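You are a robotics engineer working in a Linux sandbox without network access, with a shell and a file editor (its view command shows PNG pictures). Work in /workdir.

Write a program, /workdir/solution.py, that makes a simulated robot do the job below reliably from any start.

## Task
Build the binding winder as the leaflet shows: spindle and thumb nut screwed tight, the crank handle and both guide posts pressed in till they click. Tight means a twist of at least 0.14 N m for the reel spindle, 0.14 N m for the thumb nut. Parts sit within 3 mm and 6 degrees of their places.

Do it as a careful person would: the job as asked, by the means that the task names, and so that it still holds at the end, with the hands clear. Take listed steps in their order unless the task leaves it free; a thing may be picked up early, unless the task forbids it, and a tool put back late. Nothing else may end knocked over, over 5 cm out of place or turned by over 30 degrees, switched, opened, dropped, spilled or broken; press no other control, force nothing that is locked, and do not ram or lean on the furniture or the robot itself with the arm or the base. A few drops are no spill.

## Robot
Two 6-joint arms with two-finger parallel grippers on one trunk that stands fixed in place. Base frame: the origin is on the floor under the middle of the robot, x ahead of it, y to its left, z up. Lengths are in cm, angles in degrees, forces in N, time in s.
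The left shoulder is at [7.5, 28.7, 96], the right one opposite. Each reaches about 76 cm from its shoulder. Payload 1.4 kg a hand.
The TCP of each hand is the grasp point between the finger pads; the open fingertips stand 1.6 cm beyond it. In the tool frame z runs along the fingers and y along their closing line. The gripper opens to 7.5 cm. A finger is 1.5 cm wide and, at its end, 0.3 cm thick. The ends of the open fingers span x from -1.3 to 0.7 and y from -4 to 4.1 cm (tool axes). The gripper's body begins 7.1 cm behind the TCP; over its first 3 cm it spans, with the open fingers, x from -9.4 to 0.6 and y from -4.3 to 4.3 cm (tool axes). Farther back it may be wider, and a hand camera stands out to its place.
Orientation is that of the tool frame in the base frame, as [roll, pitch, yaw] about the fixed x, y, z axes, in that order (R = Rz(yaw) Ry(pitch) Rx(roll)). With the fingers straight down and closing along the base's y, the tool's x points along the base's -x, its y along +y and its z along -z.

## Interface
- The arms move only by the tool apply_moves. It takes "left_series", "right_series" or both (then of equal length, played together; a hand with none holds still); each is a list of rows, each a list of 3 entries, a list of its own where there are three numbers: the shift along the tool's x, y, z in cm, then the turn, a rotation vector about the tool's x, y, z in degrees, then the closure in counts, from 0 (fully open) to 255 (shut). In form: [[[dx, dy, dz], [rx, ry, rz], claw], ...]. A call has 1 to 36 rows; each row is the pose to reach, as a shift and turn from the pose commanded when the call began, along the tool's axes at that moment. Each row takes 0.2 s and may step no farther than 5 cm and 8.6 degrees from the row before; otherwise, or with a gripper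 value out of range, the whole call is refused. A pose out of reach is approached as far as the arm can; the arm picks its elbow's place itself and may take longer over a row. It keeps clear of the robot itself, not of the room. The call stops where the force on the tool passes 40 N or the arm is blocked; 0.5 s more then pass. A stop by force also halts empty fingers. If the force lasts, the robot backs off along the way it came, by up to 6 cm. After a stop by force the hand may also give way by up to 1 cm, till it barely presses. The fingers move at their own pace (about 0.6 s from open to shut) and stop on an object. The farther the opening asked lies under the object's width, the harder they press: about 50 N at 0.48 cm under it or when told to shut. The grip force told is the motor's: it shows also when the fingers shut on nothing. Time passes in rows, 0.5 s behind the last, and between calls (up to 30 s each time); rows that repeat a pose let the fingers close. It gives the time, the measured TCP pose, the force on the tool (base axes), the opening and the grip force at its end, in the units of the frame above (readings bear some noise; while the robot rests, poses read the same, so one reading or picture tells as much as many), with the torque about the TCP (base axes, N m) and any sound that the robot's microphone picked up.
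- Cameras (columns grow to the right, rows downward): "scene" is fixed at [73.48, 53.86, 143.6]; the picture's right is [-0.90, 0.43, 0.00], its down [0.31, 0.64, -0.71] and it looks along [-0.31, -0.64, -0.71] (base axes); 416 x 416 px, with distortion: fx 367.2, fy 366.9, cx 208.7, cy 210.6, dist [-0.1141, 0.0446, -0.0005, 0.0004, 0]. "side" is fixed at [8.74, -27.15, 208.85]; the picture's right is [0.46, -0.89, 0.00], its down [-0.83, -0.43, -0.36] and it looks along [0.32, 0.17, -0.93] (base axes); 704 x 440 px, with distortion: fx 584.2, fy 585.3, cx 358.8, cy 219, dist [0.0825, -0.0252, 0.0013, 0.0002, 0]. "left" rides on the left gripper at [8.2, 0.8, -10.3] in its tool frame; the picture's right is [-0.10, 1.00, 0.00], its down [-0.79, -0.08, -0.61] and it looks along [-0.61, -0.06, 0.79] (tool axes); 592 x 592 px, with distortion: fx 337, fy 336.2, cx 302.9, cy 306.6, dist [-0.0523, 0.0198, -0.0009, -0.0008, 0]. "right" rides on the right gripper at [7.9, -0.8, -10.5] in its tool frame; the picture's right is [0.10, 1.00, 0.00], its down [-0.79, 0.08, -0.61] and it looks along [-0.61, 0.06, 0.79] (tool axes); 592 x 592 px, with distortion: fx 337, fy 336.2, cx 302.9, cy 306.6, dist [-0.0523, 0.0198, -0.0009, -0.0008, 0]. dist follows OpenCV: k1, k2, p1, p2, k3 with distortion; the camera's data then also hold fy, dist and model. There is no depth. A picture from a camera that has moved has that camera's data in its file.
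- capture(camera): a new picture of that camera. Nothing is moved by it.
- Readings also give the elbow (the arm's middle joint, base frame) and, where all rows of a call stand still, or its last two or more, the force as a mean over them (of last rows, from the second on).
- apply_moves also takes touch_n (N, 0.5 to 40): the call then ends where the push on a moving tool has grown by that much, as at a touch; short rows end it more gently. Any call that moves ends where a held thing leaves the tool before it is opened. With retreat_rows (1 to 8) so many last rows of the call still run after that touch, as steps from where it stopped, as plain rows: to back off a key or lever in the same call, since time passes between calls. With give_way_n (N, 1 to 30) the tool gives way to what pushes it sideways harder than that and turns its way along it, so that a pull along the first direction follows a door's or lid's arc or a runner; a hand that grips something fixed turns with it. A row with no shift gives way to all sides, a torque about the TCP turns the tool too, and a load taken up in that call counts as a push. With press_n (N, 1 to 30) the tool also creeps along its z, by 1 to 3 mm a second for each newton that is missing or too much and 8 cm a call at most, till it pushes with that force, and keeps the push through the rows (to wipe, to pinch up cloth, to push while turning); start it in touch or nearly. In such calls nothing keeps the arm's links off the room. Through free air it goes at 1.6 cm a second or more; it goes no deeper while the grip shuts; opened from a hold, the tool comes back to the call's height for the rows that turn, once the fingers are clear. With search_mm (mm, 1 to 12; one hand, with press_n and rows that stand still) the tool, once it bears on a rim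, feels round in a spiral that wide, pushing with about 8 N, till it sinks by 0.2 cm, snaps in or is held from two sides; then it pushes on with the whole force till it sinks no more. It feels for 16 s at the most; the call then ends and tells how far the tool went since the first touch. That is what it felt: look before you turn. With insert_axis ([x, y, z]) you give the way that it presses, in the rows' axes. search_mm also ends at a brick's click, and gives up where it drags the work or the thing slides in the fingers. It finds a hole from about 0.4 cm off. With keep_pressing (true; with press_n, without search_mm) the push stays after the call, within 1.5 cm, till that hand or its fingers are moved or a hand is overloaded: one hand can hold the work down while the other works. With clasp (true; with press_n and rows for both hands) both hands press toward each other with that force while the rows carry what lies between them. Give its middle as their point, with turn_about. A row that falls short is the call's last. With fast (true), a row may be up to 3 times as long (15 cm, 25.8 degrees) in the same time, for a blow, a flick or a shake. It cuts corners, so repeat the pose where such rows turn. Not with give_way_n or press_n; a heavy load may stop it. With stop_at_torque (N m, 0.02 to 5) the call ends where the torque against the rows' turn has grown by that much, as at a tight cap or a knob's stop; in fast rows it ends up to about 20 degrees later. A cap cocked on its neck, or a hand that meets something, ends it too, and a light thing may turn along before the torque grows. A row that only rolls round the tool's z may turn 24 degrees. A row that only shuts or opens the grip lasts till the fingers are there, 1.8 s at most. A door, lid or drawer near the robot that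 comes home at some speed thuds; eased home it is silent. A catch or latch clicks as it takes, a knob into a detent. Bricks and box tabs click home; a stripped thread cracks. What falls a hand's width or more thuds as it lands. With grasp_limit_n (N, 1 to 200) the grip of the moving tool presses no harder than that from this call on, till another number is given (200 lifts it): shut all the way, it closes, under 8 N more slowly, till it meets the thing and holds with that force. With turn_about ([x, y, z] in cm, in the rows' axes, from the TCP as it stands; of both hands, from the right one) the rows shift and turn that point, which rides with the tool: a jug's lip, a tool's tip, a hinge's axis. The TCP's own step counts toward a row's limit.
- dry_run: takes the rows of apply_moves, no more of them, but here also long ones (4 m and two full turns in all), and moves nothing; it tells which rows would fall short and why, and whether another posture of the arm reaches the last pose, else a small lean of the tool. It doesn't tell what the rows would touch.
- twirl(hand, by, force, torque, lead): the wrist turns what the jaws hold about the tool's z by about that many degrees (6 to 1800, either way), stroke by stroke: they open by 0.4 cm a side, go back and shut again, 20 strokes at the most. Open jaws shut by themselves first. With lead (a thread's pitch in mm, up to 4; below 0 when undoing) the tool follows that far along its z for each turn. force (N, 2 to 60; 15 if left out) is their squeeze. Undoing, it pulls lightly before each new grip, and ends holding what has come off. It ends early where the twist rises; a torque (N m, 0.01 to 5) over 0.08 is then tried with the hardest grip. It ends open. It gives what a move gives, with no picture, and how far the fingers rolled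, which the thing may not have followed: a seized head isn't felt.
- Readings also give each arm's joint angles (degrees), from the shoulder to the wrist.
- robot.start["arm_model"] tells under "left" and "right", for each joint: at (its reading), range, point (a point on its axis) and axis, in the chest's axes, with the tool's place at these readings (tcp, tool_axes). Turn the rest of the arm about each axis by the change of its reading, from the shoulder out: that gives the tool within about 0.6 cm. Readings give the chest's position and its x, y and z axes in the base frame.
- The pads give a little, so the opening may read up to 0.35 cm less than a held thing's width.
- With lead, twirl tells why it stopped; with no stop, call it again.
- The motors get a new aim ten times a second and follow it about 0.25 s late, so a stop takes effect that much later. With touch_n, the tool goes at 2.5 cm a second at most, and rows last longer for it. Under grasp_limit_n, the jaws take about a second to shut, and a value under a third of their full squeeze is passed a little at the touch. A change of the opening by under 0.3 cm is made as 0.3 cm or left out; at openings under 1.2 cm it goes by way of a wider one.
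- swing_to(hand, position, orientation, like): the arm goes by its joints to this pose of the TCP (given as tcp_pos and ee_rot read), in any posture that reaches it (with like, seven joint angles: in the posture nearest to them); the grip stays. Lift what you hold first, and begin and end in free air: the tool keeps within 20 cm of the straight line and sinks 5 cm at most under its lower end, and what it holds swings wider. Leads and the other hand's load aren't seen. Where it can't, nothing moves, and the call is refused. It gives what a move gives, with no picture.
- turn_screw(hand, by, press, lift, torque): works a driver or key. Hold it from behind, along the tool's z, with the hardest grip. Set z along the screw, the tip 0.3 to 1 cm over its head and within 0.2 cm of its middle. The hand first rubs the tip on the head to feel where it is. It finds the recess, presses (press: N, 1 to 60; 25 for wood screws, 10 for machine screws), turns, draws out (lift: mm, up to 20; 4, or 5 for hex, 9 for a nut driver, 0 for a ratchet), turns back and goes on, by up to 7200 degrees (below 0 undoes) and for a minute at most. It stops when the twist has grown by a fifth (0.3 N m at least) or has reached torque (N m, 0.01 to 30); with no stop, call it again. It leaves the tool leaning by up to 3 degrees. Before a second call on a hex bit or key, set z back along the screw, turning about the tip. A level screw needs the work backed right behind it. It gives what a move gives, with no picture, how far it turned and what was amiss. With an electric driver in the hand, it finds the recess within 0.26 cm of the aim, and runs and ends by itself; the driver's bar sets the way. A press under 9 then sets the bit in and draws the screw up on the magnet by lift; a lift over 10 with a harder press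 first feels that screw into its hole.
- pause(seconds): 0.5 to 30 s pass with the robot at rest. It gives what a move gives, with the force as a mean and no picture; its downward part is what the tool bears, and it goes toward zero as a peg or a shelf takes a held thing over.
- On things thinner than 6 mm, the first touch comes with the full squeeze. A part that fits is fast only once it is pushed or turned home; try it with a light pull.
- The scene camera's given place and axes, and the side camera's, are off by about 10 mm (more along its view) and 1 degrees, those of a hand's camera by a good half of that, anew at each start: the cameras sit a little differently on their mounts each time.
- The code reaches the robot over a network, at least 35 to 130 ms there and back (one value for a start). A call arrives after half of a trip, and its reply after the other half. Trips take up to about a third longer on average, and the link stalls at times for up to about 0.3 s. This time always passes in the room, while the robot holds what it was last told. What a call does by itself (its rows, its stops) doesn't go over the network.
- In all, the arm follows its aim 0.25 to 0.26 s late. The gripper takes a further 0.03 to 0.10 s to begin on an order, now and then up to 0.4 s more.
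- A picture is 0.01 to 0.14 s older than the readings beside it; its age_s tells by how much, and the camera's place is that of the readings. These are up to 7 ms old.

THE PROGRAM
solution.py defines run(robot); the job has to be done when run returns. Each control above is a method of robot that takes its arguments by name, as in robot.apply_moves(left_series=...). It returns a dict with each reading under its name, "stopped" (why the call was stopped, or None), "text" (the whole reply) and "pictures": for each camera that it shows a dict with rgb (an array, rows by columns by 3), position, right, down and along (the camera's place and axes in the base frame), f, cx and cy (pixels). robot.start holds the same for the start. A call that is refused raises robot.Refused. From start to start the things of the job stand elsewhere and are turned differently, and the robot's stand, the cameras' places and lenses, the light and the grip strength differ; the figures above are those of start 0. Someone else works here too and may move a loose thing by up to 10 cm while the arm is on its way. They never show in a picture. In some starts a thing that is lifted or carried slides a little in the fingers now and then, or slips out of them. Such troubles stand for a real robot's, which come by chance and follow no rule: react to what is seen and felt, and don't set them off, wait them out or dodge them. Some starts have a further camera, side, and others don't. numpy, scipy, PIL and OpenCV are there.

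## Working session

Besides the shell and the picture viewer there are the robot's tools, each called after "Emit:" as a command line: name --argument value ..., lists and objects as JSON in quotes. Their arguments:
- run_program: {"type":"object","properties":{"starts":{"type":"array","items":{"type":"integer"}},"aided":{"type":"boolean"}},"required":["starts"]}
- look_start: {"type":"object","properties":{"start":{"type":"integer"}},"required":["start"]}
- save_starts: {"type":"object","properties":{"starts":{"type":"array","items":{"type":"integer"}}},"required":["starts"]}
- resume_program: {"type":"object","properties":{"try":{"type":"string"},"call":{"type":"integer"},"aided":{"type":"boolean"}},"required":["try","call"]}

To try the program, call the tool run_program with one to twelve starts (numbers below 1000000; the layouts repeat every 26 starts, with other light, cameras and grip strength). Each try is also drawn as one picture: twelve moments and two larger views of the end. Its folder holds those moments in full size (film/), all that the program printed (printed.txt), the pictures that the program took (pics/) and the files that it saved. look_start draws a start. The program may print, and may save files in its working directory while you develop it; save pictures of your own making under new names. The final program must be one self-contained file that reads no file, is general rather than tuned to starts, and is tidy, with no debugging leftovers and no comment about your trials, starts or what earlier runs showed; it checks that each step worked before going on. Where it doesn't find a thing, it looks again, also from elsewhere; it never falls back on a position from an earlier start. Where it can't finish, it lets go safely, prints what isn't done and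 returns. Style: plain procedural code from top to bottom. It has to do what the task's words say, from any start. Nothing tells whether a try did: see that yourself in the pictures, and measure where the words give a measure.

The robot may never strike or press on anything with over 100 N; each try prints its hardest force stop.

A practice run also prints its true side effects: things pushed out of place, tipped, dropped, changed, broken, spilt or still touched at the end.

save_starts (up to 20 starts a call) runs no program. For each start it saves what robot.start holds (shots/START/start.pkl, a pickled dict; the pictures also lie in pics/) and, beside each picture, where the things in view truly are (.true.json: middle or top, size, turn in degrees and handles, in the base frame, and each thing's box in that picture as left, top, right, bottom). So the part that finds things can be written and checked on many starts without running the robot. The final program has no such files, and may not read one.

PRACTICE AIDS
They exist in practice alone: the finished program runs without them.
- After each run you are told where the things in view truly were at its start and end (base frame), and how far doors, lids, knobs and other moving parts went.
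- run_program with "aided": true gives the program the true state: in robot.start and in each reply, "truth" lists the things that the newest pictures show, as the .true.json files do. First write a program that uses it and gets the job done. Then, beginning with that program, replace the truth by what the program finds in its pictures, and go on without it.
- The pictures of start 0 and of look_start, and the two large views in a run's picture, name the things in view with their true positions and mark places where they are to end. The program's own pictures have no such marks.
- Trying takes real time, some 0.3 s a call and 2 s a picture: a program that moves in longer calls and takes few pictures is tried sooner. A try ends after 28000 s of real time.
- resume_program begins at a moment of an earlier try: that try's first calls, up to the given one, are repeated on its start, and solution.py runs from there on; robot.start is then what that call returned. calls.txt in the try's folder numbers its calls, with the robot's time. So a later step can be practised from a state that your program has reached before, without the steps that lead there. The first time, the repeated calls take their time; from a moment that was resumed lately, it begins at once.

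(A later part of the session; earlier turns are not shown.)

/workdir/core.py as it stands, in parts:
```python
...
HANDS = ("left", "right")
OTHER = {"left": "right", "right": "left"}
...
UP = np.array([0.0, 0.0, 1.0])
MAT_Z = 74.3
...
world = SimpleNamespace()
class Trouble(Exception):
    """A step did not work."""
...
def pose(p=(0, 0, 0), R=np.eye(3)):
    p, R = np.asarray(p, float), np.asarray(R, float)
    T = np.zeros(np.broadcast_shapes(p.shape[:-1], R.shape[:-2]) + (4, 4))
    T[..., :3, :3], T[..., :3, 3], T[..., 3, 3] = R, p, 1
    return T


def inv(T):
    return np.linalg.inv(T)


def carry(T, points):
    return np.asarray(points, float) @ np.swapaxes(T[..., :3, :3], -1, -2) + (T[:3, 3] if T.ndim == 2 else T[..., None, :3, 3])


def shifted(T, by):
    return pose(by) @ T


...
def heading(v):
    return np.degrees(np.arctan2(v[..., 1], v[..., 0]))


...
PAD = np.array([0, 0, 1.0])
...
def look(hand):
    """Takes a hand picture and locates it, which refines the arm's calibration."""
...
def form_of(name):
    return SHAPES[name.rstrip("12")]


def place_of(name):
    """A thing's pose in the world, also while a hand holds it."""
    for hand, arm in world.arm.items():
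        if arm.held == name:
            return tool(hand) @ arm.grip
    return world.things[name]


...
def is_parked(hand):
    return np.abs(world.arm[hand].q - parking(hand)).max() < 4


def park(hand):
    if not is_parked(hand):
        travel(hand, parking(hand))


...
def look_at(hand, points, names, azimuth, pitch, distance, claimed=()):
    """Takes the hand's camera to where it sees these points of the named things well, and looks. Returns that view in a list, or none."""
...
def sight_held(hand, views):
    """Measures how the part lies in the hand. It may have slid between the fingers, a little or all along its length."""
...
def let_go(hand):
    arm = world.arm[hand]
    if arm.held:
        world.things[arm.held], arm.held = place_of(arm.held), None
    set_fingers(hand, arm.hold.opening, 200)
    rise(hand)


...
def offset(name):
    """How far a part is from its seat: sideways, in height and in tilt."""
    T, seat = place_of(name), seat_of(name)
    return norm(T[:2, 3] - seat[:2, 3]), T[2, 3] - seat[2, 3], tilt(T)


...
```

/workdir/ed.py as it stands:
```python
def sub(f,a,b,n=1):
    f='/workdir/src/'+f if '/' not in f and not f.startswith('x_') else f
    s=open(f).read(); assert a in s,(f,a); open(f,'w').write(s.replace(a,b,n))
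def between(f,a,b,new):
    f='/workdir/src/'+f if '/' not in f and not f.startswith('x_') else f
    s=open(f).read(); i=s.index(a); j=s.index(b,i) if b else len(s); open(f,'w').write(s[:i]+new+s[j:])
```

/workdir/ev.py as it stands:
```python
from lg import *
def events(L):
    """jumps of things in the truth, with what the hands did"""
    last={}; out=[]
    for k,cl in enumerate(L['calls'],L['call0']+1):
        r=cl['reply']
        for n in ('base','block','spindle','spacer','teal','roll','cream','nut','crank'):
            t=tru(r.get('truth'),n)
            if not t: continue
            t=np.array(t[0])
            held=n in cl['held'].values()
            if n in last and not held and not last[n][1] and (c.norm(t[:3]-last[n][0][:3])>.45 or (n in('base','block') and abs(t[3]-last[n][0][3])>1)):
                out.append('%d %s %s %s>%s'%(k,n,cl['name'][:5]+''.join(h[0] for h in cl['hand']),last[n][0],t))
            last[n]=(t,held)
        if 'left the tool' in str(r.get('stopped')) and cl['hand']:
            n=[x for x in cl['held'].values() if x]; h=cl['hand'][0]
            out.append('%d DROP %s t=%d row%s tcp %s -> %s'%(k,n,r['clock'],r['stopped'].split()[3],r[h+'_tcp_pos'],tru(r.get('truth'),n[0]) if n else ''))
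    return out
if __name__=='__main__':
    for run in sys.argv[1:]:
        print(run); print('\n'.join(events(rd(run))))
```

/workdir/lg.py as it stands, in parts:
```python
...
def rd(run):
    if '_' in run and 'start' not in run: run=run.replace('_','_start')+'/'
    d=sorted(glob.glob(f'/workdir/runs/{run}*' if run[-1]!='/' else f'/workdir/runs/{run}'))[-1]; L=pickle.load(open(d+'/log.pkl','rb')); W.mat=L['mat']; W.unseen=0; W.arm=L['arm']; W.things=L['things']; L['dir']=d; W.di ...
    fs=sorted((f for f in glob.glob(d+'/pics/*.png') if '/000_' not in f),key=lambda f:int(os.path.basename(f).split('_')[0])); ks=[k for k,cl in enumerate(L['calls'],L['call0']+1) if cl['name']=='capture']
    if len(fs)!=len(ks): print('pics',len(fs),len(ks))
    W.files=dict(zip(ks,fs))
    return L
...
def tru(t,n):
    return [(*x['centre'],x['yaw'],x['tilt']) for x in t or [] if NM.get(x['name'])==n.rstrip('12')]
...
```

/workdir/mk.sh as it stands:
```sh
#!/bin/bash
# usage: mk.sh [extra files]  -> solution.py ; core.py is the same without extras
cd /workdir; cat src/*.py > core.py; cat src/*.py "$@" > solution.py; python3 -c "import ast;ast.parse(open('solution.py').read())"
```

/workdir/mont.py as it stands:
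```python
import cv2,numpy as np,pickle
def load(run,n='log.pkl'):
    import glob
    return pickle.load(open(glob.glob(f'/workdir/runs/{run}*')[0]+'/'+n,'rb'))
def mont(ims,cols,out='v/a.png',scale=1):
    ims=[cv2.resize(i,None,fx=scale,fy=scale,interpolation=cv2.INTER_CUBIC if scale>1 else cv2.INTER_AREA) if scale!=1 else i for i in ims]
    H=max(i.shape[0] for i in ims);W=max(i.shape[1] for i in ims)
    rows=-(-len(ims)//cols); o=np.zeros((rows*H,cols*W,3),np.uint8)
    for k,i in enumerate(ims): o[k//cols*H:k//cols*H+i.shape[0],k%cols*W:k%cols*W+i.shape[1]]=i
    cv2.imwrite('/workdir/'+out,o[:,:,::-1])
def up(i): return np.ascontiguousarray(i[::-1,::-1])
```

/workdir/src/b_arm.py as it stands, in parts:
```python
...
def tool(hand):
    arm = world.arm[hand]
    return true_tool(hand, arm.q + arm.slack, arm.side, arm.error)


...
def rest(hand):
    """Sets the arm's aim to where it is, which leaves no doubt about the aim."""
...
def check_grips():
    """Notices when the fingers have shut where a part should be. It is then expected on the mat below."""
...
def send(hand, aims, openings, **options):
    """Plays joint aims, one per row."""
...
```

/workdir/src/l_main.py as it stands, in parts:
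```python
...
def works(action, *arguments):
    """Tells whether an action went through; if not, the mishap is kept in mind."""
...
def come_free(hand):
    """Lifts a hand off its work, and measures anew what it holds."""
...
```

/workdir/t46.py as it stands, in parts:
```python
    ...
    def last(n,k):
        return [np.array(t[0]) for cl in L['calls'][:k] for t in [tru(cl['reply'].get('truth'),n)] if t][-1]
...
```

Emit:
run_program --starts '[63,64,65,66,67,68,69,70,71,72,73,74]' --aided true

```text
start 63: the program ran to its end; ended at 1575 s after 595 calls; force stops 0; side effects: none; picture: runs/040_start63/film.png
truly, at the start (base frame, cm): spacer ring middle [33.3, -4.8, 74.7], turned 90.0 degrees; teal reel flange middle [53.5, 13.0, 75.1], turned -170.0 degrees; pink binding roll middle [42.3, 21.5, 77.2], turned -93.0 degrees; cream reel flange middle [51.2, -38.5, 75.5], turned -90.0 degrees; reel spindle middle [37.0, 0.2, 75.5], turned -165.0 degrees; thumb nut middle [40.6, -17.6, 75.0], turned 80.0 degrees; crank handle middle [44.1, -25.6, 75.1], turned -161.0 degrees; guide post middle [38.2, -27.3, 80.3], turned -90.0 degrees; guide post middle [38.2, -31.5, 80.3], turned -90.0 degrees; post block middle [38.2, -31.5, 75.2], turned -90.0 degrees; blue class mat middle [48.2, -8.0, 74.1], turned -90.0 degrees; winder base middle [51.7, -8.0, 76.3], turned -90.0 degrees
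truly, at the end (base frame, cm): spacer ring middle [51.7, -12.4, 79.5], turned 88.0 degrees; teal reel flange middle [51.8, -12.5, 80.7], turned 171.0 degrees; pink binding roll middle [51.7, -12.5, 83.2], turned -132.0 degrees; cream reel flange middle [51.8, -12.5, 86.5], turned -92.0 degrees; reel spindle middle [51.8, -12.5, 83.1], turned 176.0 degrees; thumb nut middle [51.8, -12.5, 88.6], turned 71.0 degrees; crank handle middle [51.6, -17.0, 88.5], turned -167.0 degrees; guide post middle [54.2, -2.0, 81.4], turned -59.0 degrees; guide post middle [49.2, 2.0, 81.4], turned -50.0 degrees; post block middle [38.4, -31.5, 75.2], turned -90.0 degrees
341 nut the nut is no longer where it was  
The winder is built.

start 64: the program ran to its end; ended at 1525 s after 547 calls; force stops 0; side effects: none; picture: runs/040_start64/film.png
truly, at the start (base frame, cm): spacer ring middle [37.7, 26.3, 74.7], turned -137.0 degrees; teal reel flange middle [53.4, 28.9, 75.1], turned 120.0 degrees; pink binding roll middle [29.6, 0.9, 77.2], turned -78.0 degrees; cream reel flange middle [48.1, -37.2, 75.5], turned -116.0 degrees; reel spindle middle [59.4, -4.4, 75.5], turned -5.0 degrees; thumb nut middle [27.0, -19.8, 75.0], turned -50.0 degrees; crank handle middle [36.1, -42.7, 74.8], turned -45.0 degrees; guide post middle [33.2, -22.3, 80.3], turned -90.0 degrees; guide post middle [33.2, -26.5, 80.3], turned -90.0 degrees; post block middle [33.2, -26.5, 75.2], turned -90.0 degrees; blue class mat middle [43.2, -3.0, 74.1], turned -90.0 degrees; winder base middle [46.7, -3.0, 76.3], turned -90.0 degrees
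truly, at the end (base frame, cm): spacer ring middle [46.7, -7.4, 79.5], turned -148.0 degrees; teal reel flange middle [46.6, -7.4, 80.7], turned 69.0 degrees; pink binding roll middle [46.6, -7.4, 83.2], turned -116.0 degrees; cream reel flange middle [46.6, -7.5, 86.5], turned -90.0 degrees; reel spindle middle [46.6, -7.5, 83.1], turned -121.0 degrees; thumb nut middle [46.6, -7.5, 88.6], turned -25.0 degrees; crank handle middle [46.6, -12.0, 88.5], turned -123.0 degrees; guide post middle [49.2, 3.0, 81.4], turned -60.0 degrees; guide post middle [44.2, 7.0, 81.4], turned -51.0 degrees; post block middle [33.5, -26.5, 75.2], turned -91.0 degrees
The winder is built.

start 65: the program ran to its end; ended at 1744 s after 639 calls; force stops 0; side effects: none; picture: runs/040_start65/film.png
truly, at the start (base frame, cm): spacer ring middle [27.9, 28.0, 74.7], turned -148.0 degrees; teal reel flange middle [54.2, 34.5, 75.1], turned -90.0 degrees; pink binding roll middle [33.3, 13.9, 77.2], turned 72.0 degrees; cream reel flange middle [45.5, -12.8, 75.5], turned 12.0 degrees; reel spindle middle [58.3, -17.1, 75.4], turned 42.0 degrees; thumb nut middle [35.1, -25.6, 75.0], turned 45.0 degrees; crank handle middle [30.9, -19.6, 75.1], turned -20.0 degrees; guide post middle [33.2, -7.3, 80.3], turned -90.0 degrees; guide post middle [33.2, -11.5, 80.3], turned -90.0 degrees; post block middle [33.2, -11.5, 75.2], turned -90.0 degrees; blue class mat middle [43.2, 12.0, 74.1], turned -90.0 degrees; winder base middle [46.7, 12.0, 76.3], turned -90.0 degrees
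truly, at the end (base frame, cm): spacer ring middle [46.7, 7.4, 79.5], turned 81.0 degrees; teal reel flange middle [46.6, 7.5, 80.7], turned -133.0 degrees; pink binding roll middle [46.6, 7.4, 83.2], turned 77.0 degrees; cream reel flange middle [46.6, 7.4, 86.5], turned -90.0 degrees; reel spindle middle [46.6, 7.4, 83.1], turned -68.0 degrees; thumb nut middle [46.6, 7.4, 88.6], turned 115.0 degrees; crank handle middle [46.6, 2.9, 88.5], turned -74.0 degrees; guide post middle [49.2, 17.9, 81.4], turned -53.0 degrees; guide post middle [44.2, 21.9, 81.4], turned -41.0 degrees
63 spindle the spindle slipped out of the fingers  
374 nut the nut slipped out of the fingers  
The winder is built.

start 66: the program ran to its end; ended at 1588 s after 596 calls; force stops 0; side effects: none; picture: runs/040_start66/film.png
truly, at the start (base frame, cm): spacer ring middle [33.1, 10.2, 74.7], turned -15.0 degrees; teal reel flange middle [53.8, 16.0, 75.1], turned -156.0 degrees; pink binding roll middle [31.9, 18.1, 77.2], turned 148.0 degrees; cream reel flange middle [51.0, -42.1, 75.5], turned -26.0 degrees; reel spindle middle [37.8, -14.1, 75.5], turned -71.0 degrees; thumb nut middle [62.3, -15.8, 75.0], turned 76.0 degrees; crank handle middle [34.3, -23.4, 75.2], turned 26.0 degrees; guide post middle [38.2, -27.3, 80.3], turned -90.0 degrees; guide post middle [38.2, -31.5, 80.3], turned -90.0 degrees; post block middle [38.2, -31.5, 75.2], turned -90.0 degrees; blue class mat middle [48.2, -8.0, 74.1], turned -90.0 degrees; winder base middle [51.7, -8.0, 76.3], turned -90.0 degrees
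truly, at the end (base frame, cm): spacer ring middle [51.6, -12.5, 79.5], turned -59.0 degrees; teal reel flange middle [51.6, -12.5, 80.7], turned 164.0 degrees; pink binding roll middle [51.6, -12.5, 83.2], turned 95.0 degrees; cream reel flange middle [51.6, -12.5, 86.5], turned -90.0 degrees; reel spindle middle [51.6, -12.5, 83.1], turned -164.0 degrees; thumb nut middle [51.6, -12.5, 88.6], turned 22.0 degrees; crank handle middle [51.6, -17.0, 88.5], turned -117.0 degrees; guide post middle [54.2, -2.0, 81.4], turned -71.0 degrees; guide post middle [49.2, 2.0, 81.4], turned -51.0 degrees; post block middle [38.4, -31.5, 75.2], turned -90.0 degrees
The winder is built.

start 67: the program ran to its end; ended at 1643 s after 597 calls; force stops 0; side effects: none; picture: runs/040_start67/film.png
truly, at the start (base frame, cm): spacer ring middle [38.2, 22.3, 74.7], turned -141.0 degrees; teal reel flange middle [62.2, 37.8, 75.1], turned -175.0 degrees; pink binding roll middle [63.7, 20.0, 77.2], turned 94.0 degrees; cream reel flange middle [51.6, -26.1, 75.5], turned -8.0 degrees; reel spindle middle [29.9, -13.9, 75.1], turned -176.0 degrees; thumb nut middle [40.8, 3.0, 75.0], turned 131.0 degrees; crank handle middle [62.3, -11.1, 75.1], turned -25.0 degrees; guide post middle [38.2, -12.3, 80.3], turned -90.0 degrees; guide post middle [38.2, -16.5, 80.3], turned -90.0 degrees; post block middle [38.2, -16.5, 75.2], turned -90.0 degrees; blue class mat middle [48.2, 7.0, 74.1], turned -90.0 degrees; winder base middle [51.7, 7.0, 76.3], turned -90.0 degrees
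truly, at the end (base frame, cm): spacer ring middle [51.6, 2.4, 79.5], turned -163.0 degrees; teal reel flange middle [51.5, 2.4, 80.7], turned 139.0 degrees; pink binding roll middle [51.6, 2.4, 83.2], turned 72.0 degrees; cream reel flange middle [51.6, 2.4, 86.5], turned -92.0 degrees; reel spindle middle [51.6, 2.4, 83.1], turned -164.0 degrees; thumb nut middle [51.6, 2.4, 88.6], turned 134.0 degrees; crank handle middle [51.4, -2.1, 88.5], turned -133.0 degrees; guide post middle [54.2, 12.9, 81.4], turned -60.0 degrees; guide post middle [49.2, 16.9, 81.4], turned -60.0 degrees; post block middle [38.2, -16.5, 75.2], turned -90.0 degrees
The winder is built.

start 68: the program ran to its end; ended at 434 s after 170 calls; force stops 0; side effects: winder axle is still touched; picture: runs/040_start68/film.png
truly, at the start (base frame, cm): spacer ring middle [48.5, 32.1, 74.7], turned -48.0 degrees; teal reel flange middle [65.1, 33.0, 75.1], turned -107.0 degrees; pink binding roll middle [37.6, 1.8, 77.2], turned -169.0 degrees; cream reel flange middle [59.1, -31.9, 75.5], turned 96.0 degrees; reel spindle middle [66.9, -18.2, 75.5], turned 19.0 degrees; thumb nut middle [36.4, -12.2, 75.0], turned 104.0 degrees; crank handle middle [37.0, -7.5, 75.1], turned 166.0 degrees; guide post middle [43.2, -17.3, 80.3], turned -90.0 degrees; guide post middle [43.2, -21.5, 80.3], turned -90.0 degrees; blue class mat middle [53.2, 2.0, 74.1], turned -90.0 degrees; winder base middle [56.7, 2.0, 76.3], turned -90.0 degrees; post block middle [43.2, -21.5, 75.2], turned -90.0 degrees
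truly, at the end (base frame, cm): spacer ring middle [48.5, 32.1, 74.7], turned -48.0 degrees; teal reel flange middle [65.1, 33.0, 75.1], turned -107.0 degrees; pink binding roll middle [37.6, 1.8, 77.2], turned -169.0 degrees; cream reel flange middle [59.1, -31.9, 75.5], turned 96.0 degrees; reel spindle middle [41.7, -2.4, 84.2], turned 123.0 degrees; thumb nut middle [36.4, -12.2, 75.0], turned 104.0 degrees; crank handle middle [37.0, -7.5, 75.2], turned 167.0 degrees; guide post middle [43.2, -17.3, 80.3], turned -90.0 degrees; guide post middle [43.2, -21.5, 80.3], turned -90.0 degrees; post block middle [43.2, -21.5, 75.2], turned -90.0 degrees; blue class mat middle [53.2, 2.0, 74.1], turned -90.0 degrees; winder base middle [55.3, 2.3, 76.3], turned -95.0 degrees; leaflet middle [83.6, -0.6, 87.3], turned -90.0 degrees
82 spindle the left hand is held back  
84 left the left hand is held back  
92 spindle the left hand is held back  
94 left the left hand is held back  
102 spindle the left hand is held back  
104 left the left hand is held back  
Not done: spindle, spacer, teal, roll, cream, nut, crank, post1, post2 (the left hand is held back)

start 69: the program ran to its end; ended at 1555 s after 565 calls; force stops 0; side effects: none; picture: runs/040_start69/film.png
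truly, at the start (base frame, cm): spacer ring middle [26.9, 11.7, 74.7], turned 108.0 degrees; teal reel flange middle [29.6, 31.4, 75.1], turned -154.0 degrees; pink binding roll middle [27.7, 3.5, 77.2], turned -92.0 degrees; cream reel flange middle [46.2, -23.5, 75.5], turned -90.0 degrees; reel spindle middle [30.5, -27.1, 75.5], turned 64.0 degrees; thumb nut middle [56.6, -23.7, 75.0], turned -25.0 degrees; crank handle middle [33.6, -8.7, 75.8], turned 71.0 degrees; guide post middle [33.2, -12.3, 80.3], turned -90.0 degrees; guide post middle [33.2, -16.5, 80.3], turned -90.0 degrees; post block middle [33.2, -16.5, 75.2], turned -90.0 degrees; blue class mat middle [43.2, 7.0, 74.1], turned -90.0 degrees; winder base middle [46.7, 7.0, 76.3], turned -90.0 degrees
truly, at the end (base frame, cm): spacer ring middle [46.3, 2.6, 79.5], turned 76.0 degrees; teal reel flange middle [46.3, 2.6, 80.7], turned 53.0 degrees; pink binding roll middle [46.3, 2.6, 83.2], turned -54.0 degrees; cream reel flange middle [46.3, 2.6, 86.5], turned -92.0 degrees; reel spindle middle [46.3, 2.6, 83.1], turned 163.0 degrees; thumb nut middle [46.3, 2.6, 88.6], turned 16.0 degrees; crank handle middle [46.2, -1.9, 88.5], turned -163.0 degrees; guide post middle [44.2, 17.1, 81.4], turned -51.0 degrees; guide post middle [49.1, 13.0, 81.4], turned -41.0 degrees; post block middle [33.2, -16.5, 75.2], turned -90.0 degrees
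The winder is built.

start 70: the program ran to its end; ended at 1814 s after 696 calls; force stops 0; side effects: none; picture: runs/040_start70/film.png
truly, at the start (base frame, cm): spacer ring middle [46.3, 10.7, 74.7], turned -41.0 degrees; teal reel flange middle [68.3, 34.8, 75.1], turned 107.0 degrees; pink binding roll middle [52.2, 33.9, 77.2], turned 104.0 degrees; cream reel flange middle [64.1, -24.2, 75.5], turned -16.0 degrees; reel spindle middle [45.2, 3.9, 75.5], turned -132.0 degrees; thumb nut middle [46.7, -1.8, 75.0], turned 161.0 degrees; crank handle middle [42.5, -11.8, 75.1], turned -42.0 degrees; guide post middle [48.2, -12.3, 80.3], turned -90.0 degrees; guide post middle [48.2, -16.5, 80.3], turned -90.0 degrees; post block middle [48.2, -16.5, 75.2], turned -90.0 degrees; blue class mat middle [58.2, 7.0, 74.1], turned -90.0 degrees; winder base middle [61.7, 7.0, 76.3], turned -90.0 degrees
truly, at the end (base frame, cm): spacer ring middle [61.5, 2.1, 79.5], turned -48.0 degrees; teal reel flange middle [61.4, 2.2, 80.7], turned 55.0 degrees; pink binding roll middle [61.5, 2.2, 83.2], turned 77.0 degrees; cream reel flange middle [61.5, 2.1, 86.5], turned -92.0 degrees; reel spindle middle [61.4, 2.1, 83.1], turned 156.0 degrees; thumb nut middle [61.4, 2.1, 88.6], turned 165.0 degrees; crank handle middle [61.4, -2.4, 88.5], turned -145.0 degrees; guide post middle [64.2, 12.6, 81.4], turned -62.0 degrees; guide post middle [59.3, 16.7, 81.4], turned -48.0 degrees
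The winder is built.

start 71: the program ran to its end; ended at 1596 s after 585 calls; force stops 0; side effects: none; picture: runs/040_start71/film.png
truly, at the start (base frame, cm): spacer ring middle [29.2, -12.3, 74.7], turned 66.0 degrees; teal reel flange middle [54.9, 28.5, 75.1], turned -150.0 degrees; pink binding roll middle [49.4, 15.4, 77.2], turned 12.0 degrees; cream reel flange middle [49.8, -32.9, 75.5], turned -18.0 degrees; reel spindle middle [33.9, -2.9, 75.5], turned 128.0 degrees; thumb nut middle [31.5, 8.4, 75.0], turned -54.0 degrees; crank handle middle [27.8, -38.5, 75.1], turned -66.0 degrees; guide post middle [33.2, -22.3, 80.3], turned -90.0 degrees; guide post middle [33.2, -26.5, 80.3], turned -90.0 degrees; post block middle [33.2, -26.5, 75.2], turned -90.0 degrees; blue class mat middle [43.2, -3.0, 74.1], turned -90.0 degrees; winder base middle [46.7, -3.0, 76.3], turned -90.0 degrees
truly, at the end (base frame, cm): spacer ring middle [46.5, -7.5, 79.5], turned 85.0 degrees; teal reel flange middle [46.5, -7.5, 80.7], turned 158.0 degrees; pink binding roll middle [46.4, -7.4, 83.2], turned -21.0 degrees; cream reel flange middle [46.4, -7.5, 86.5], turned -91.0 degrees; reel spindle middle [46.5, -7.5, 83.1], turned 89.0 degrees; thumb nut middle [46.5, -7.5, 88.6], turned -94.0 degrees; crank handle middle [46.3, -12.0, 88.5], turned 179.0 degrees; guide post middle [49.1, 3.0, 81.4], turned -61.0 degrees; guide post middle [44.2, 7.1, 81.4], turned -62.0 degrees; post block middle [33.4, -26.4, 75.2], turned -91.0 degrees
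The winder is built.

start 72: the program ran to its end; ended at 1693 s after 640 calls; force stops 0; side effects: none; picture: runs/040_start72/film.png
truly, at the start (base frame, cm): spacer ring middle [45.5, 20.7, 74.7], turned -93.0 degrees; teal reel flange middle [56.1, 21.5, 75.1], turned -90.0 degrees; pink binding roll middle [35.8, 2.8, 77.2], turned -19.0 degrees; cream reel flange middle [50.5, -37.8, 75.5], turned -161.0 degrees; reel spindle middle [62.0, -31.6, 75.5], turned 112.0 degrees; thumb nut middle [44.1, -22.5, 75.0], turned 123.0 degrees; crank handle middle [32.8, -7.1, 75.1], turned 58.0 degrees; guide post middle [38.2, -22.3, 80.3], turned -90.0 degrees; guide post middle [38.2, -26.5, 80.3], turned -90.0 degrees; blue class mat middle [48.2, -3.0, 74.1], turned -90.0 degrees; winder base middle [51.7, -3.0, 76.3], turned -90.0 degrees; post block middle [38.2, -26.5, 75.2], turned -90.0 degrees
truly, at the end (base frame, cm): spacer ring middle [51.6, -7.5, 79.5], turned -107.0 degrees; teal reel flange middle [51.6, -7.4, 80.7], turned -116.0 degrees; pink binding roll middle [51.6, -7.4, 83.2], turned -34.0 degrees; cream reel flange middle [51.6, -7.5, 86.5], turned -92.0 degrees; reel spindle middle [51.6, -7.5, 83.1], turned 77.0 degrees; thumb nut middle [51.6, -7.5, 88.6], turned 123.0 degrees; crank handle middle [51.4, -12.0, 88.5], turned -168.0 degrees; guide post middle [54.2, 3.0, 81.4], turned -70.0 degrees; guide post middle [49.2, 7.0, 81.4], turned -62.0 degrees; post block middle [38.4, -26.5, 75.2], turned -90.0 degrees
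356 nut the nut slipped out of the fingers  
The winder is built.

start 73: the program ran to its end; ended at 1656 s after 601 calls; force stops 0; side effects: none; picture: runs/040_start73/film.png
truly, at the start (base frame, cm): spacer ring middle [39.3, 26.3, 74.7], turned 16.0 degrees; teal reel flange middle [63.0, 27.8, 75.1], turned 178.0 degrees; pink binding roll middle [32.9, -2.9, 77.2], turned -64.0 degrees; cream reel flange middle [48.0, -37.9, 75.5], turned -4.0 degrees; reel spindle middle [35.4, -16.2, 75.5], turned 45.0 degrees; thumb nut middle [55.0, -19.8, 75.0], turned 51.0 degrees; crank handle middle [31.5, -35.1, 75.1], turned 106.0 degrees; guide post middle [38.2, -22.3, 80.3], turned -90.0 degrees; guide post middle [38.2, -26.5, 80.3], turned -90.0 degrees; post block middle [38.2, -26.5, 75.2], turned -90.0 degrees; blue class mat middle [48.2, -3.0, 74.1], turned -90.0 degrees; winder base middle [51.7, -3.0, 76.3], turned -90.0 degrees
truly, at the end (base frame, cm): spacer ring middle [51.6, -7.5, 79.5], turned 22.0 degrees; teal reel flange middle [51.6, -7.5, 80.7], turned 133.0 degrees; pink binding roll middle [51.6, -7.4, 83.2], turned -89.0 degrees; cream reel flange middle [51.6, -7.5, 86.5], turned -91.0 degrees; reel spindle middle [51.6, -7.5, 83.1], turned 145.0 degrees; thumb nut middle [51.6, -7.5, 88.6], turned 40.0 degrees; crank handle middle [51.5, -12.0, 88.5], turned -144.0 degrees; guide post middle [54.2, 3.0, 81.4], turned -61.0 degrees; guide post middle [49.2, 7.0, 81.4], turned -51.0 degrees; post block middle [38.4, -26.5, 75.2], turned -90.0 degrees
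The winder is built.

start 74: the program ran to its end; ended at 1624 s after 586 calls; force stops 0; side effects: none; picture: runs/040_start74/film.png
truly, at the start (base frame, cm): spacer ring middle [36.2, -10.4, 74.7], turned 131.0 degrees; teal reel flange middle [64.2, 19.5, 75.1], turned -90.0 degrees; pink binding roll middle [41.1, 9.1, 77.2], turned 15.0 degrees; cream reel flange middle [56.2, -33.5, 75.5], turned -90.0 degrees; reel spindle middle [43.0, -16.2, 75.5], turned -116.0 degrees; thumb nut middle [69.4, -27.3, 75.0], turned -25.0 degrees; crank handle middle [52.0, -24.0, 75.1], turned -100.0 degrees; guide post middle [43.2, -22.3, 80.3], turned -90.0 degrees; guide post middle [43.2, -26.5, 80.3], turned -90.0 degrees; blue class mat middle [53.2, -3.0, 74.1], turned -90.0 degrees; winder base middle [56.7, -3.0, 76.3], turned -90.0 degrees; post block middle [43.2, -26.5, 75.2], turned -90.0 degrees
truly, at the end (base frame, cm): spacer ring middle [56.7, -7.6, 79.5], turned 163.0 degrees; teal reel flange middle [56.7, -7.6, 80.7], turned -135.0 degrees; pink binding roll middle [56.7, -7.5, 83.2], turned -15.0 degrees; cream reel flange middle [56.8, -7.6, 86.5], turned -92.0 degrees; reel spindle middle [56.7, -7.6, 83.1], turned 98.0 degrees; thumb nut middle [56.7, -7.6, 88.6], turned -9.0 degrees; crank handle middle [56.6, -12.1, 88.5], turned -169.0 degrees; guide post middle [59.2, 2.9, 81.4], turned -61.0 degrees; guide post middle [54.3, 6.9, 81.4], turned -50.0 degrees; post block middle [43.3, -26.5, 75.2], turned -90.0 degrees
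The winder is built.
```

```bash
cd /workdir; python3 lg.py 040_68 t 40 170 guess,base,carrier; python3 ev.py 040_68
```

```text
48 survey
48 find_in base .91
48 find_in block .77
48 find_in teal .79
48 find_in cream .78
48 find_in roll .97
48 find_in spacer .96
48 find_in nut .91
48 find_in spindle .53
48 find_in crank .80
52 confirm spindle .54 [7.71 .53 -.44 -.1 -.06 .08] T(66.9 -18.2 75.5 19 98)
52 find_in spindle .53 T(66.9 -18.2 75.5 19 98)
52 plan spindle right 135.00 4.00 2.80 False 10.31
54 approach spindle .66 True [-.03 -.09 -.42 .07 .07 -.03] T(66.9 -18.2 75.5 19 98)
57 at spindle [-.11 .04 .15 .03 .02 .07]
60 sight spindle .00 .84 [-.16 -.88 -.16 -.02 .03 .05] 1.09 T(66.5 -18.2 78.7 33 97)
62 sight spindle .00 .79 [.09 5.56 .08 -.11 . .14] 1.09 T(43.6 14.3 78.4 68 98)
63 down spindle .30 [-.48 .23 -.11 -.15 -.14 -.25] T(43.2 14.1 75.9 99 93)
69 confirm spindle .39 [-9.18 -7.17 1.2 .13 -.19 -.04] T(43.0 14.9 75.5 108 97)
69 find_in spindle .69 T(43.0 14.9 75.5 108 97)
69 plan spindle left 85.00 6.50 2.80 True 1.90
72 approach spindle .44 True [.01 -.01 .19 -.02 -.03 -.01] T(43.0 14.9 75.5 108 97)
75 at spindle [-.16 -.07 -.07 .03 -.02 .01]
78 sight spindle .00 .59 [.04 -1.38 -.45 -.06 -.04 .14] 1.09 T(43.1 15.0 77.8 107 97)
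81 sight spindle .00 .37 [.05 2.71 -.56 .02 -.02 -.32] .66 T(56.7 -2.5 83.8 118 0)
82 TROUBLE spindle the left hand is held back T(56.7 -2.5 83.8 118 0)
84 TROUBLE left the left hand is held back
86 confirm base .81 [.05 -.05 -.71 -.18 -. .01] T(56.5 2.0 76.4 -91 0)
88 confirm block 1.00 [.01 -.01 -.11 .03 .01 -.02] T(43.2 -21.5 75.2 -90 0)
91 sight spindle .00 .32 [. 1.7 -.01 .07 -.06 -.11] .66 T(56.4 -2.5 83.8 120 0)
92 TROUBLE spindle the left hand is held back T(56.4 -2.5 83.8 120 0)
94 TROUBLE left the left hand is held back
96 confirm base .73 [.01 -.01 -.81 -.15 -.04 -.] T(56.3 2.0 76.3 -91 0)
98 confirm block 1.00 [.01 -.01 .06 .02 . -.01] T(43.2 -21.5 75.2 -90 0)
101 sight spindle .00 .16 [.01 .46 -.36 .03 -.06 -.04] .66 T(56.5 -2.5 83.9 86 1)
102 TROUBLE spindle the left hand is held back T(56.5 -2.5 83.9 89 1)
104 TROUBLE left the left hand is held back
106 confirm base .88 [.01 -.05 -.34 -.11 .18 .01] T(56.2 2.0 76.4 -92 1)
108 confirm block 1.00 [.01 -.01 .02 -.01 .03 -.01] T(43.2 -21.5 75.2 -90 0)
108 TROUBLE spindle no place to put the spindle down T(56.0 -2.4 83.9 89 1)
110 TROUBLE left the left hand is held back
115 confirm base .81 [. -. -1.92 -.6 .03 -.01] T(55.7 2.2 76.3 -94 0)
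117 confirm block 1.00 [.02 -.01 .01 .01 -. -.] T(43.2 -21.5 75.2 -90 0)
117 TROUBLE spindle no place to put the spindle down T(55.3 -2.3 83.8 89 0)
119 TROUBLE left the left hand is held back
124 confirm base .86 [.03 -.02 -1.45 -.33 .16 -.01] T(55.3 2.3 76.3 -95 0)
126 confirm block 1.00 [.02 -.01 .05 -. . -.] T(43.2 -21.5 75.2 -90 0)
126 TROUBLE spindle no place to put the spindle down T(55.3 -2.4 85.6 88 2)
129 sight spindle .00 .18 [-.02 -.48 .63 . .11 .09] .66 T(54.9 -2.3 87.3 88 1)
134 confirm base .86 [.03 -.01 -.03 .01 . -.] T(55.3 2.3 76.3 -95 0)
136 confirm block 1.00 [.02 -.01 .02 . . -.] T(43.2 -21.5 75.2 -90 0)
139 sight spindle .00 .31 [-.18 -7.62 1.85 -.09 .11 2.16] .66 T(55.5 -2.6 84.5 135 7)
140 TROUBLE spindle the left hand is held back T(54.4 -2.8 84.5 137 6)
143 sight spindle .00 .41 [.09 1.13 -.57 .24 -.04 .14] .66 T(54.0 -2.6 86.0 136 4)
145 confirm base .89 [.01 -.01 -.09 .01 .01 -.] T(55.3 2.3 76.3 -95 0)
147 confirm block 1.00 [.02 -.01 .01 .01 . -.] T(43.2 -21.5 75.2 -90 0)
149 sight spindle .00 .39 [.02 5.15 -.17 -.45 -.06 -.12] .62 T(41.6 -3.5 80.4 121 7)
150 TROUBLE the left hand is held back
153 sight spindle .00 .45 [.05 .6 -1.05 -.05 -.08 -.15] .62 T(41.8 -3.2 82.3 123 12)
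158 confirm base .96 [.01 -. -.08 -.03 -.03 .] T(55.3 2.3 76.3 -95 0)
160 confirm block 1.00 [.02 -.01 .03 -. . .] T(43.2 -21.5 75.2 -90 0)
160 TROUBLE no place to put the spindle down T(41.9 -3.0 82.4 123 13)
163 sight spindle .00 .33 [-.02 .35 .61 .04 .03 -.06] .62 T(41.7 -2.6 84.2 123 13)
168 confirm base .97 [-.01 -. .02 -.01 . .] T(55.3 2.3 76.3 -95 0)
170 confirm block 1.00 [.02 -.01 .01 .01 . -.] T(43.2 -21.5 75.2 -90 0)
170 TROUBLE no place to put the spindle down T(41.7 -2.4 84.2 123 13)
040_68
110 base applyl [ 56.2   2.   76.4 -92.    0. ]>[ 55.7   2.1  76.3 -93.    0. ]
```

View /workdir/runs/040_start68/film.png

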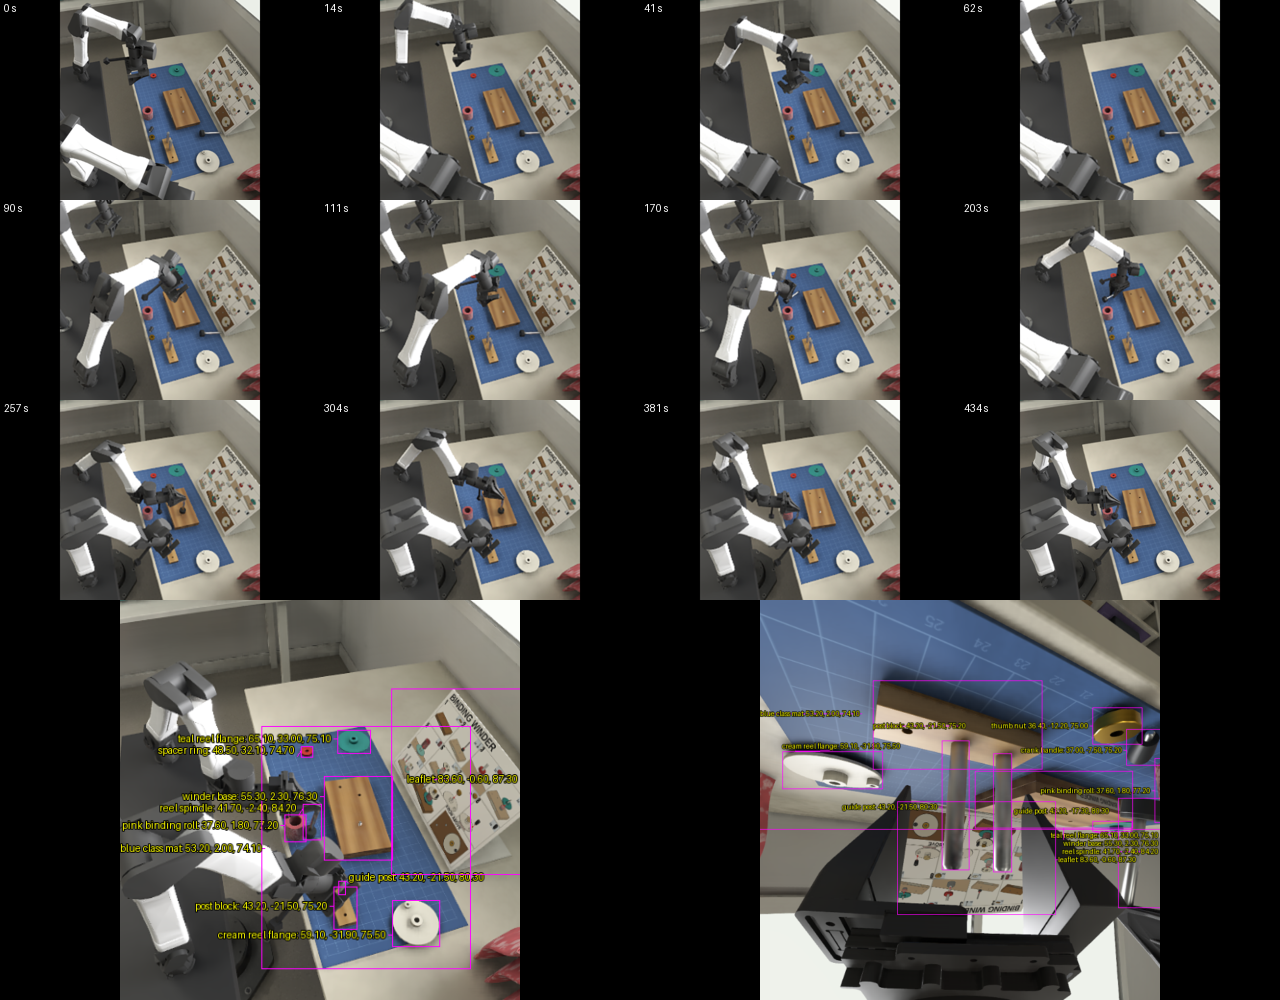

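```bash
cd /workdir; python3 lg.py 040_68 p 78,81,91,129 4 0 400; python3 - <<'EOF'
from lg import *
L=rd('040_68')
for k,cl in enumerate(L['calls'],1):
    if 75<k<92 and cl['name']!='capture':
        r=cl['reply']; print(k,cl['name'],cl['hand'],r['clock'],r['left_tcp_pos'],r['left_finger_gap'],r['left_force'],r.get('heard'),r['stopped'],tru(r.get('truth'),'spindle'))
EOF
```

```text
76 apply_moves ['left'] 204.3 [43.65, 15.03, 76.75] 1.09 [5.9, -0.9, 0.0] None None [(43.0, 14.9, 75.5, 107.0, 97)]
77 apply_moves ['left'] 206.3 [43.76, 15.33, 79.06] 1.09 [0.5, -0.4, -2.5] None None [(43.1, 15.0, 77.8, 107.0, 97)]
79 apply_moves ['left'] 214.4 [55.72, -1.97, 90.15] 0.62 [-2.0, 2.8, 2.0] None None [(56.7, -2.5, 83.8, 118.0, 0)]
80 apply_moves ['left'] 215.8 [55.73, -1.98, 90.09] 0.66 [-5.3, 3.8, 5.4] None None [(56.7, -2.5, 83.8, 118.0, 0)]
82 apply_moves ['left'] 218.8 [55.63, -2.13, 89.92] 0.66 [-4.6, 3.4, 6.4] None None [(56.7, -2.5, 83.8, 118.0, 0)]
83 swing_to [] 219.6 [55.68, -2.05, 90.11] 0.66 [-2.8, 1.4, 2.2] None None [(56.7, -2.5, 83.8, 118.0, 0)]
84 apply_moves ['left'] 221.6 [55.48, -2.02, 90.41] 0.66 [6.4, -4.2, -5.8] None None [(56.5, -2.5, 83.8, 117.0, 0)]
85 apply_moves ['right'] 227.3 [55.48, -1.97, 90.4] 0.66 [5.8, -4.1, -6.1] None None [(56.5, -2.5, 83.8, 117.0, 0)]
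87 apply_moves ['right'] 231.5 [55.43, -1.94, 90.39] 0.66 [5.6, -3.3, -5.9] None None [(56.4, -2.5, 83.8, 117.0, 0)]
89 apply_moves ['right'] 237.4 [55.4, -1.94, 90.39] 0.66 [5.2, -4.5, -6.6] None None [(56.4, -2.5, 83.8, 117.0, 0)]
90 apply_moves ['left'] 240.8 [55.57, -2.72, 89.9] 0.66 [-5.6, 5.0, 4.4] None None [(56.4, -2.5, 83.8, 120.0, 0)]
```

View /workdir/v/a.png

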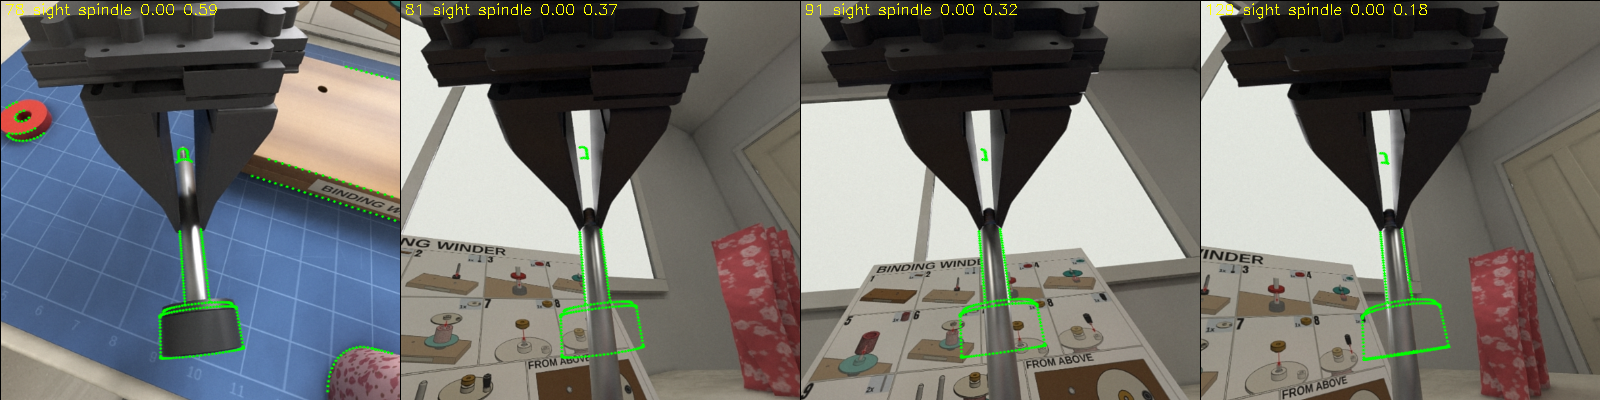

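```bash
cd /workdir; python3 - <<'EOF'
from lg import *
for d in sorted(glob.glob('runs/03[157]_*')+glob.glob('runs/040_*')+glob.glob('runs/029_*')):
    L=pickle.load(open(d+'/log.pkl','rb')); last={}
    for k,cl in enumerate(L['calls'],1):
        for h,n in cl['held'].items():
            g=cl['reply'].get(h+'_finger_gap')
            if g is None: continue
            if n and last.get(h,(None,0))[0]==n and abs(g-last[h][1])>.12 and g<last[h][1]: print(d[5:],k,n,last[h][1],g,str(cl['reply']['stopped'])[:50])
            last[h]=(n,g)
EOF
```

```text
029_start0 61 spindle 1.08 0.0 stopped in row 8 (right hand): the held thing left
029_start25 325 cream 2.64 2.52 None
029_start31 321 nut 2.83 0.0 stopped in row 11 (left hand): the held thing left
031_start28 63 spindle 1.12 0.0 stopped in row 16 (right hand): the held thing lef
031_start39 83 spindle 1.11 0.0 stopped in row 6 (right hand): the held thing left
035_start55 283 cream 1.87 0.0 stopped in row 1 (right hand): the held thing left
037_start53 331 cream 2.65 0.0 stopped in row 8 (right hand): the held thing left
040_start65 62 spindle 1.1 0.0 stopped in row 5 (right hand): the held thing left
040_start65 373 nut 1.05 0.0 None
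040_start68 79 spindle 1.09 0.62 None
040_start72 355 nut 0.31 0.1 None
040_start72 617 post2 1.39 1.26 None
```

```bash
cd /workdir; python3 - <<'EOF'
from lg import *
for run,a,b,n in (('040_65',368,376,'nut'),('040_72',350,358,'nut'),('035_55',279,285,'cream')):
  L=rd(run)
  for k,cl in enumerate(L['calls'],1):
    if a<k<b and cl['name']!='capture':
        r=cl['reply']; print(k,cl['name'],cl['hand'],cl['held'],r['clock'],r['left_finger_gap'],r['right_finger_gap'],str(r['stopped'])[:60],tru(r.get('truth'),n))
EOF
python3 - <<'EOF'
from ed import *
between('b_arm.py','def check_grips():','def send(','''def check_grips():
    """Notices when a part has slid to its thin end, or out of the fingers. If it has fallen, it is expected on the mat below."""
    for arm in world.arm.values():
        if arm.held and arm.gap < min(.85, arm.hold.width - .3):
            name, T = arm.held, place_of(arm.held)
            thin_end = next((cone for cone in form_of(name).cones if abs(2 * cone[0] - arm.gap) < .17), None)
            if thin_end is None:
                world.things[name], arm.held = shifted(T, (MAT_Z - T[2, 3]) * UP), None
                raise Trouble("the " + name + " slipped out of the fingers")
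            arm.hold = SimpleNamespace(**{**vars(arm.hold), "width": 2 * thin_end[0], "height": np.mean(thin_end[2:4])})
            arm.grip = arm.grip @ pose((carry(inv(arm.grip), PAD)[2] - arm.hold.height) * UP)
            raise Trouble("the " + name + " slid to its thin end")


''')
between('l_main.py','def come_free(hand):','    if "block" in world.things and "base" in world.things:','''def come_free(hand):
    """Lifts a hand off its work. A part that is fast on its place is let go."""
    arm = world.arm[hand]
    rest(hand)
    if arm.held in world.clicked or not arm.held and arm.opening == 0:
        let_go(hand)
    elif not works(rise, hand) and arm.held and offset(arm.held)[0] < 1:
        rest(hand)
        let_go(hand)


def sight_from_aside(hand):
    """Measures anew how a part lies in a hand, with the help of the other hand's camera."""
    name, azimuth = world.arm[hand].held, heading(np.cross(tool(hand)[:3, 1], UP)) + np.array([85, -85])
    points = carry(place_of(name), np.outer([-.2, .4, 1], form_of(name).top * UP))
    sight_held(hand, [look(hand)] + look_at(OTHER[hand], points, [name], azimuth, 35, 21))
    park(OTHER[hand])


def back_off():
    """After a mishap: frees the hands, shuns the pose that was being tried, and looks whether anything has moved."""
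    if world.trying:
        world.arm[world.trying[0]].shunned.append(world.trying[1])
    world.unseen, world.trying = 0, None
    for hand in HANDS:
        if not is_parked(hand):
            works(come_free, hand)
    for hand in 2 * HANDS:
        if not world.arm[hand].held:
            works(park, hand)
    for hand in HANDS:
        if world.arm[hand].held:
            works(sight_from_aside, hand)
''')
EOF
sed -i "s#^RESUME = .*#RESUME = '040_start68/cp_spindle_48'#" x_dbg.py; ./mk.sh x_dbg.py
```

```text
369 apply_moves ['left'] {'left': None, 'right': None} 1021.0 4.61 7.5 None [(35.1, -25.6, 75.0, 45.0, 0)]
370 apply_moves ['left'] {'left': None, 'right': None} 1022.2 4.61 7.5 None [(35.1, -25.6, 75.0, 45.0, 0)]
371 apply_moves ['left'] {'left': None, 'right': None} 1024.0 2.81 7.5 None [(35.2, -25.5, 75.1, 45.0, 0)]
372 apply_moves ['left'] {'left': 'nut', 'right': None} 1025.5 1.05 7.5 stopped in row 6 (left hand): the held thing left the tool;  [(35.3, -25.4, 75.1, 46.0, 0)]
373 swing_to [] {'left': 'nut', 'right': None} 1026.3 0.0 7.5 None [(35.3, -25.4, 75.1, 46.0, 0)]
374 apply_moves ['left'] {'left': None, 'right': None} 1027.7 4.56 7.5 None [(35.3, -25.4, 75.1, 46.0, 0)]
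375 swing_to [] {'left': None, 'right': None} 1028.4 4.56 7.5 None [(35.3, -25.4, 75.1, 46.0, 0)]
351 apply_moves ['right'] {'left': None, 'right': None} 930.8 7.51 4.59 None [(44.1, -22.5, 75.0, 123.0, 0)]
352 apply_moves ['right'] {'left': None, 'right': None} 932.0 7.51 4.59 None [(44.1, -22.5, 75.0, 123.0, 0)]
353 apply_moves ['right'] {'left': None, 'right': None} 934.2 7.51 2.86 None [(44.2, -22.4, 75.1, 122.0, 0)]
354 apply_moves ['right'] {'left': None, 'right': 'nut'} 935.9 7.51 0.31 stopped in row 6 (right hand): the held thing left the tool; [(44.6, -22.3, 75.0, 101.0, 0)]
355 swing_to [] {'left': None, 'right': 'nut'} 936.7 7.51 0.1 None [(44.6, -22.3, 75.0, 101.0, 0)]
356 apply_moves ['right'] {'left': None, 'right': None} 938.0 7.51 4.59 None [(44.6, -22.3, 75.0, 101.0, 0)]
357 swing_to [] {'left': None, 'right': None} 938.8 7.51 4.59 None [(44.6, -22.3, 75.0, 101.0, 0)]
280 apply_moves ['right'] {'left': None, 'right': None} 837.7 7.5 2.64 None [(56.2, -23.6, 75.5, -90.0, 0)]
281 apply_moves ['right'] {'left': None, 'right': 'cream'} 839.7 7.5 1.87 None [(56.3, -23.5, 75.5, -96.0, 2)]
283 apply_moves ['right'] {'left': None, 'right': 'cream'} 841.2 7.5 0.0 stopped in row 1 (right hand): the held thing left the tool; [(56.3, -23.6, 75.5, -96.0, 0)]
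284 swing_to [] {'left': None, 'right': 'cream'} 842.0 7.5 0.0 None [(56.3, -23.6, 75.5, -96.0, 0)]
```

Emit:
resume_program --try "040_start68" --call 48 --aided true

```text
start 68: the program ran to its end; ended at 1885 s after 660 calls; force stops 0; side effects: none; picture: runs/041_start68/film.png
truly, at the start (base frame, cm): spacer ring middle [48.5, 32.1, 74.7], turned -48.0 degrees; teal reel flange middle [65.1, 33.0, 75.1], turned -107.0 degrees; pink binding roll middle [37.6, 1.8, 77.2], turned -169.0 degrees; cream reel flange middle [59.1, -31.9, 75.5], turned 96.0 degrees; reel spindle middle [66.9, -18.2, 75.5], turned 19.0 degrees; thumb nut middle [36.4, -12.2, 75.0], turned 104.0 degrees; crank handle middle [37.0, -7.5, 75.1], turned 166.0 degrees; guide post middle [43.2, -17.3, 80.3], turned -90.0 degrees; guide post middle [43.2, -21.5, 80.3], turned -90.0 degrees; blue class mat middle [53.2, 2.0, 74.1], turned -90.0 degrees; winder base middle [56.7, 2.0, 76.3], turned -90.0 degrees; post block middle [43.2, -21.5, 75.2], turned -90.0 degrees
truly, at the end (base frame, cm): spacer ring middle [55.1, -2.7, 79.5], turned -134.0 degrees; teal reel flange middle [55.1, -2.7, 80.7], turned -151.0 degrees; pink binding roll middle [55.2, -2.6, 83.2], turned 180.0 degrees; cream reel flange middle [55.2, -2.7, 86.5], turned -98.0 degrees; reel spindle middle [55.1, -2.7, 83.1], turned 90.0 degrees; thumb nut middle [55.1, -2.7, 88.6], turned 110.0 degrees; crank handle middle [54.6, -7.1, 88.5], turned -166.0 degrees; guide post middle [53.8, 12.0, 81.4], turned -53.0 degrees; guide post middle [58.4, 7.6, 81.4], turned -75.0 degrees; post block middle [43.3, -21.4, 75.2], turned -89.0 degrees
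105 spindle the spindle is not on its place  
[] None
```

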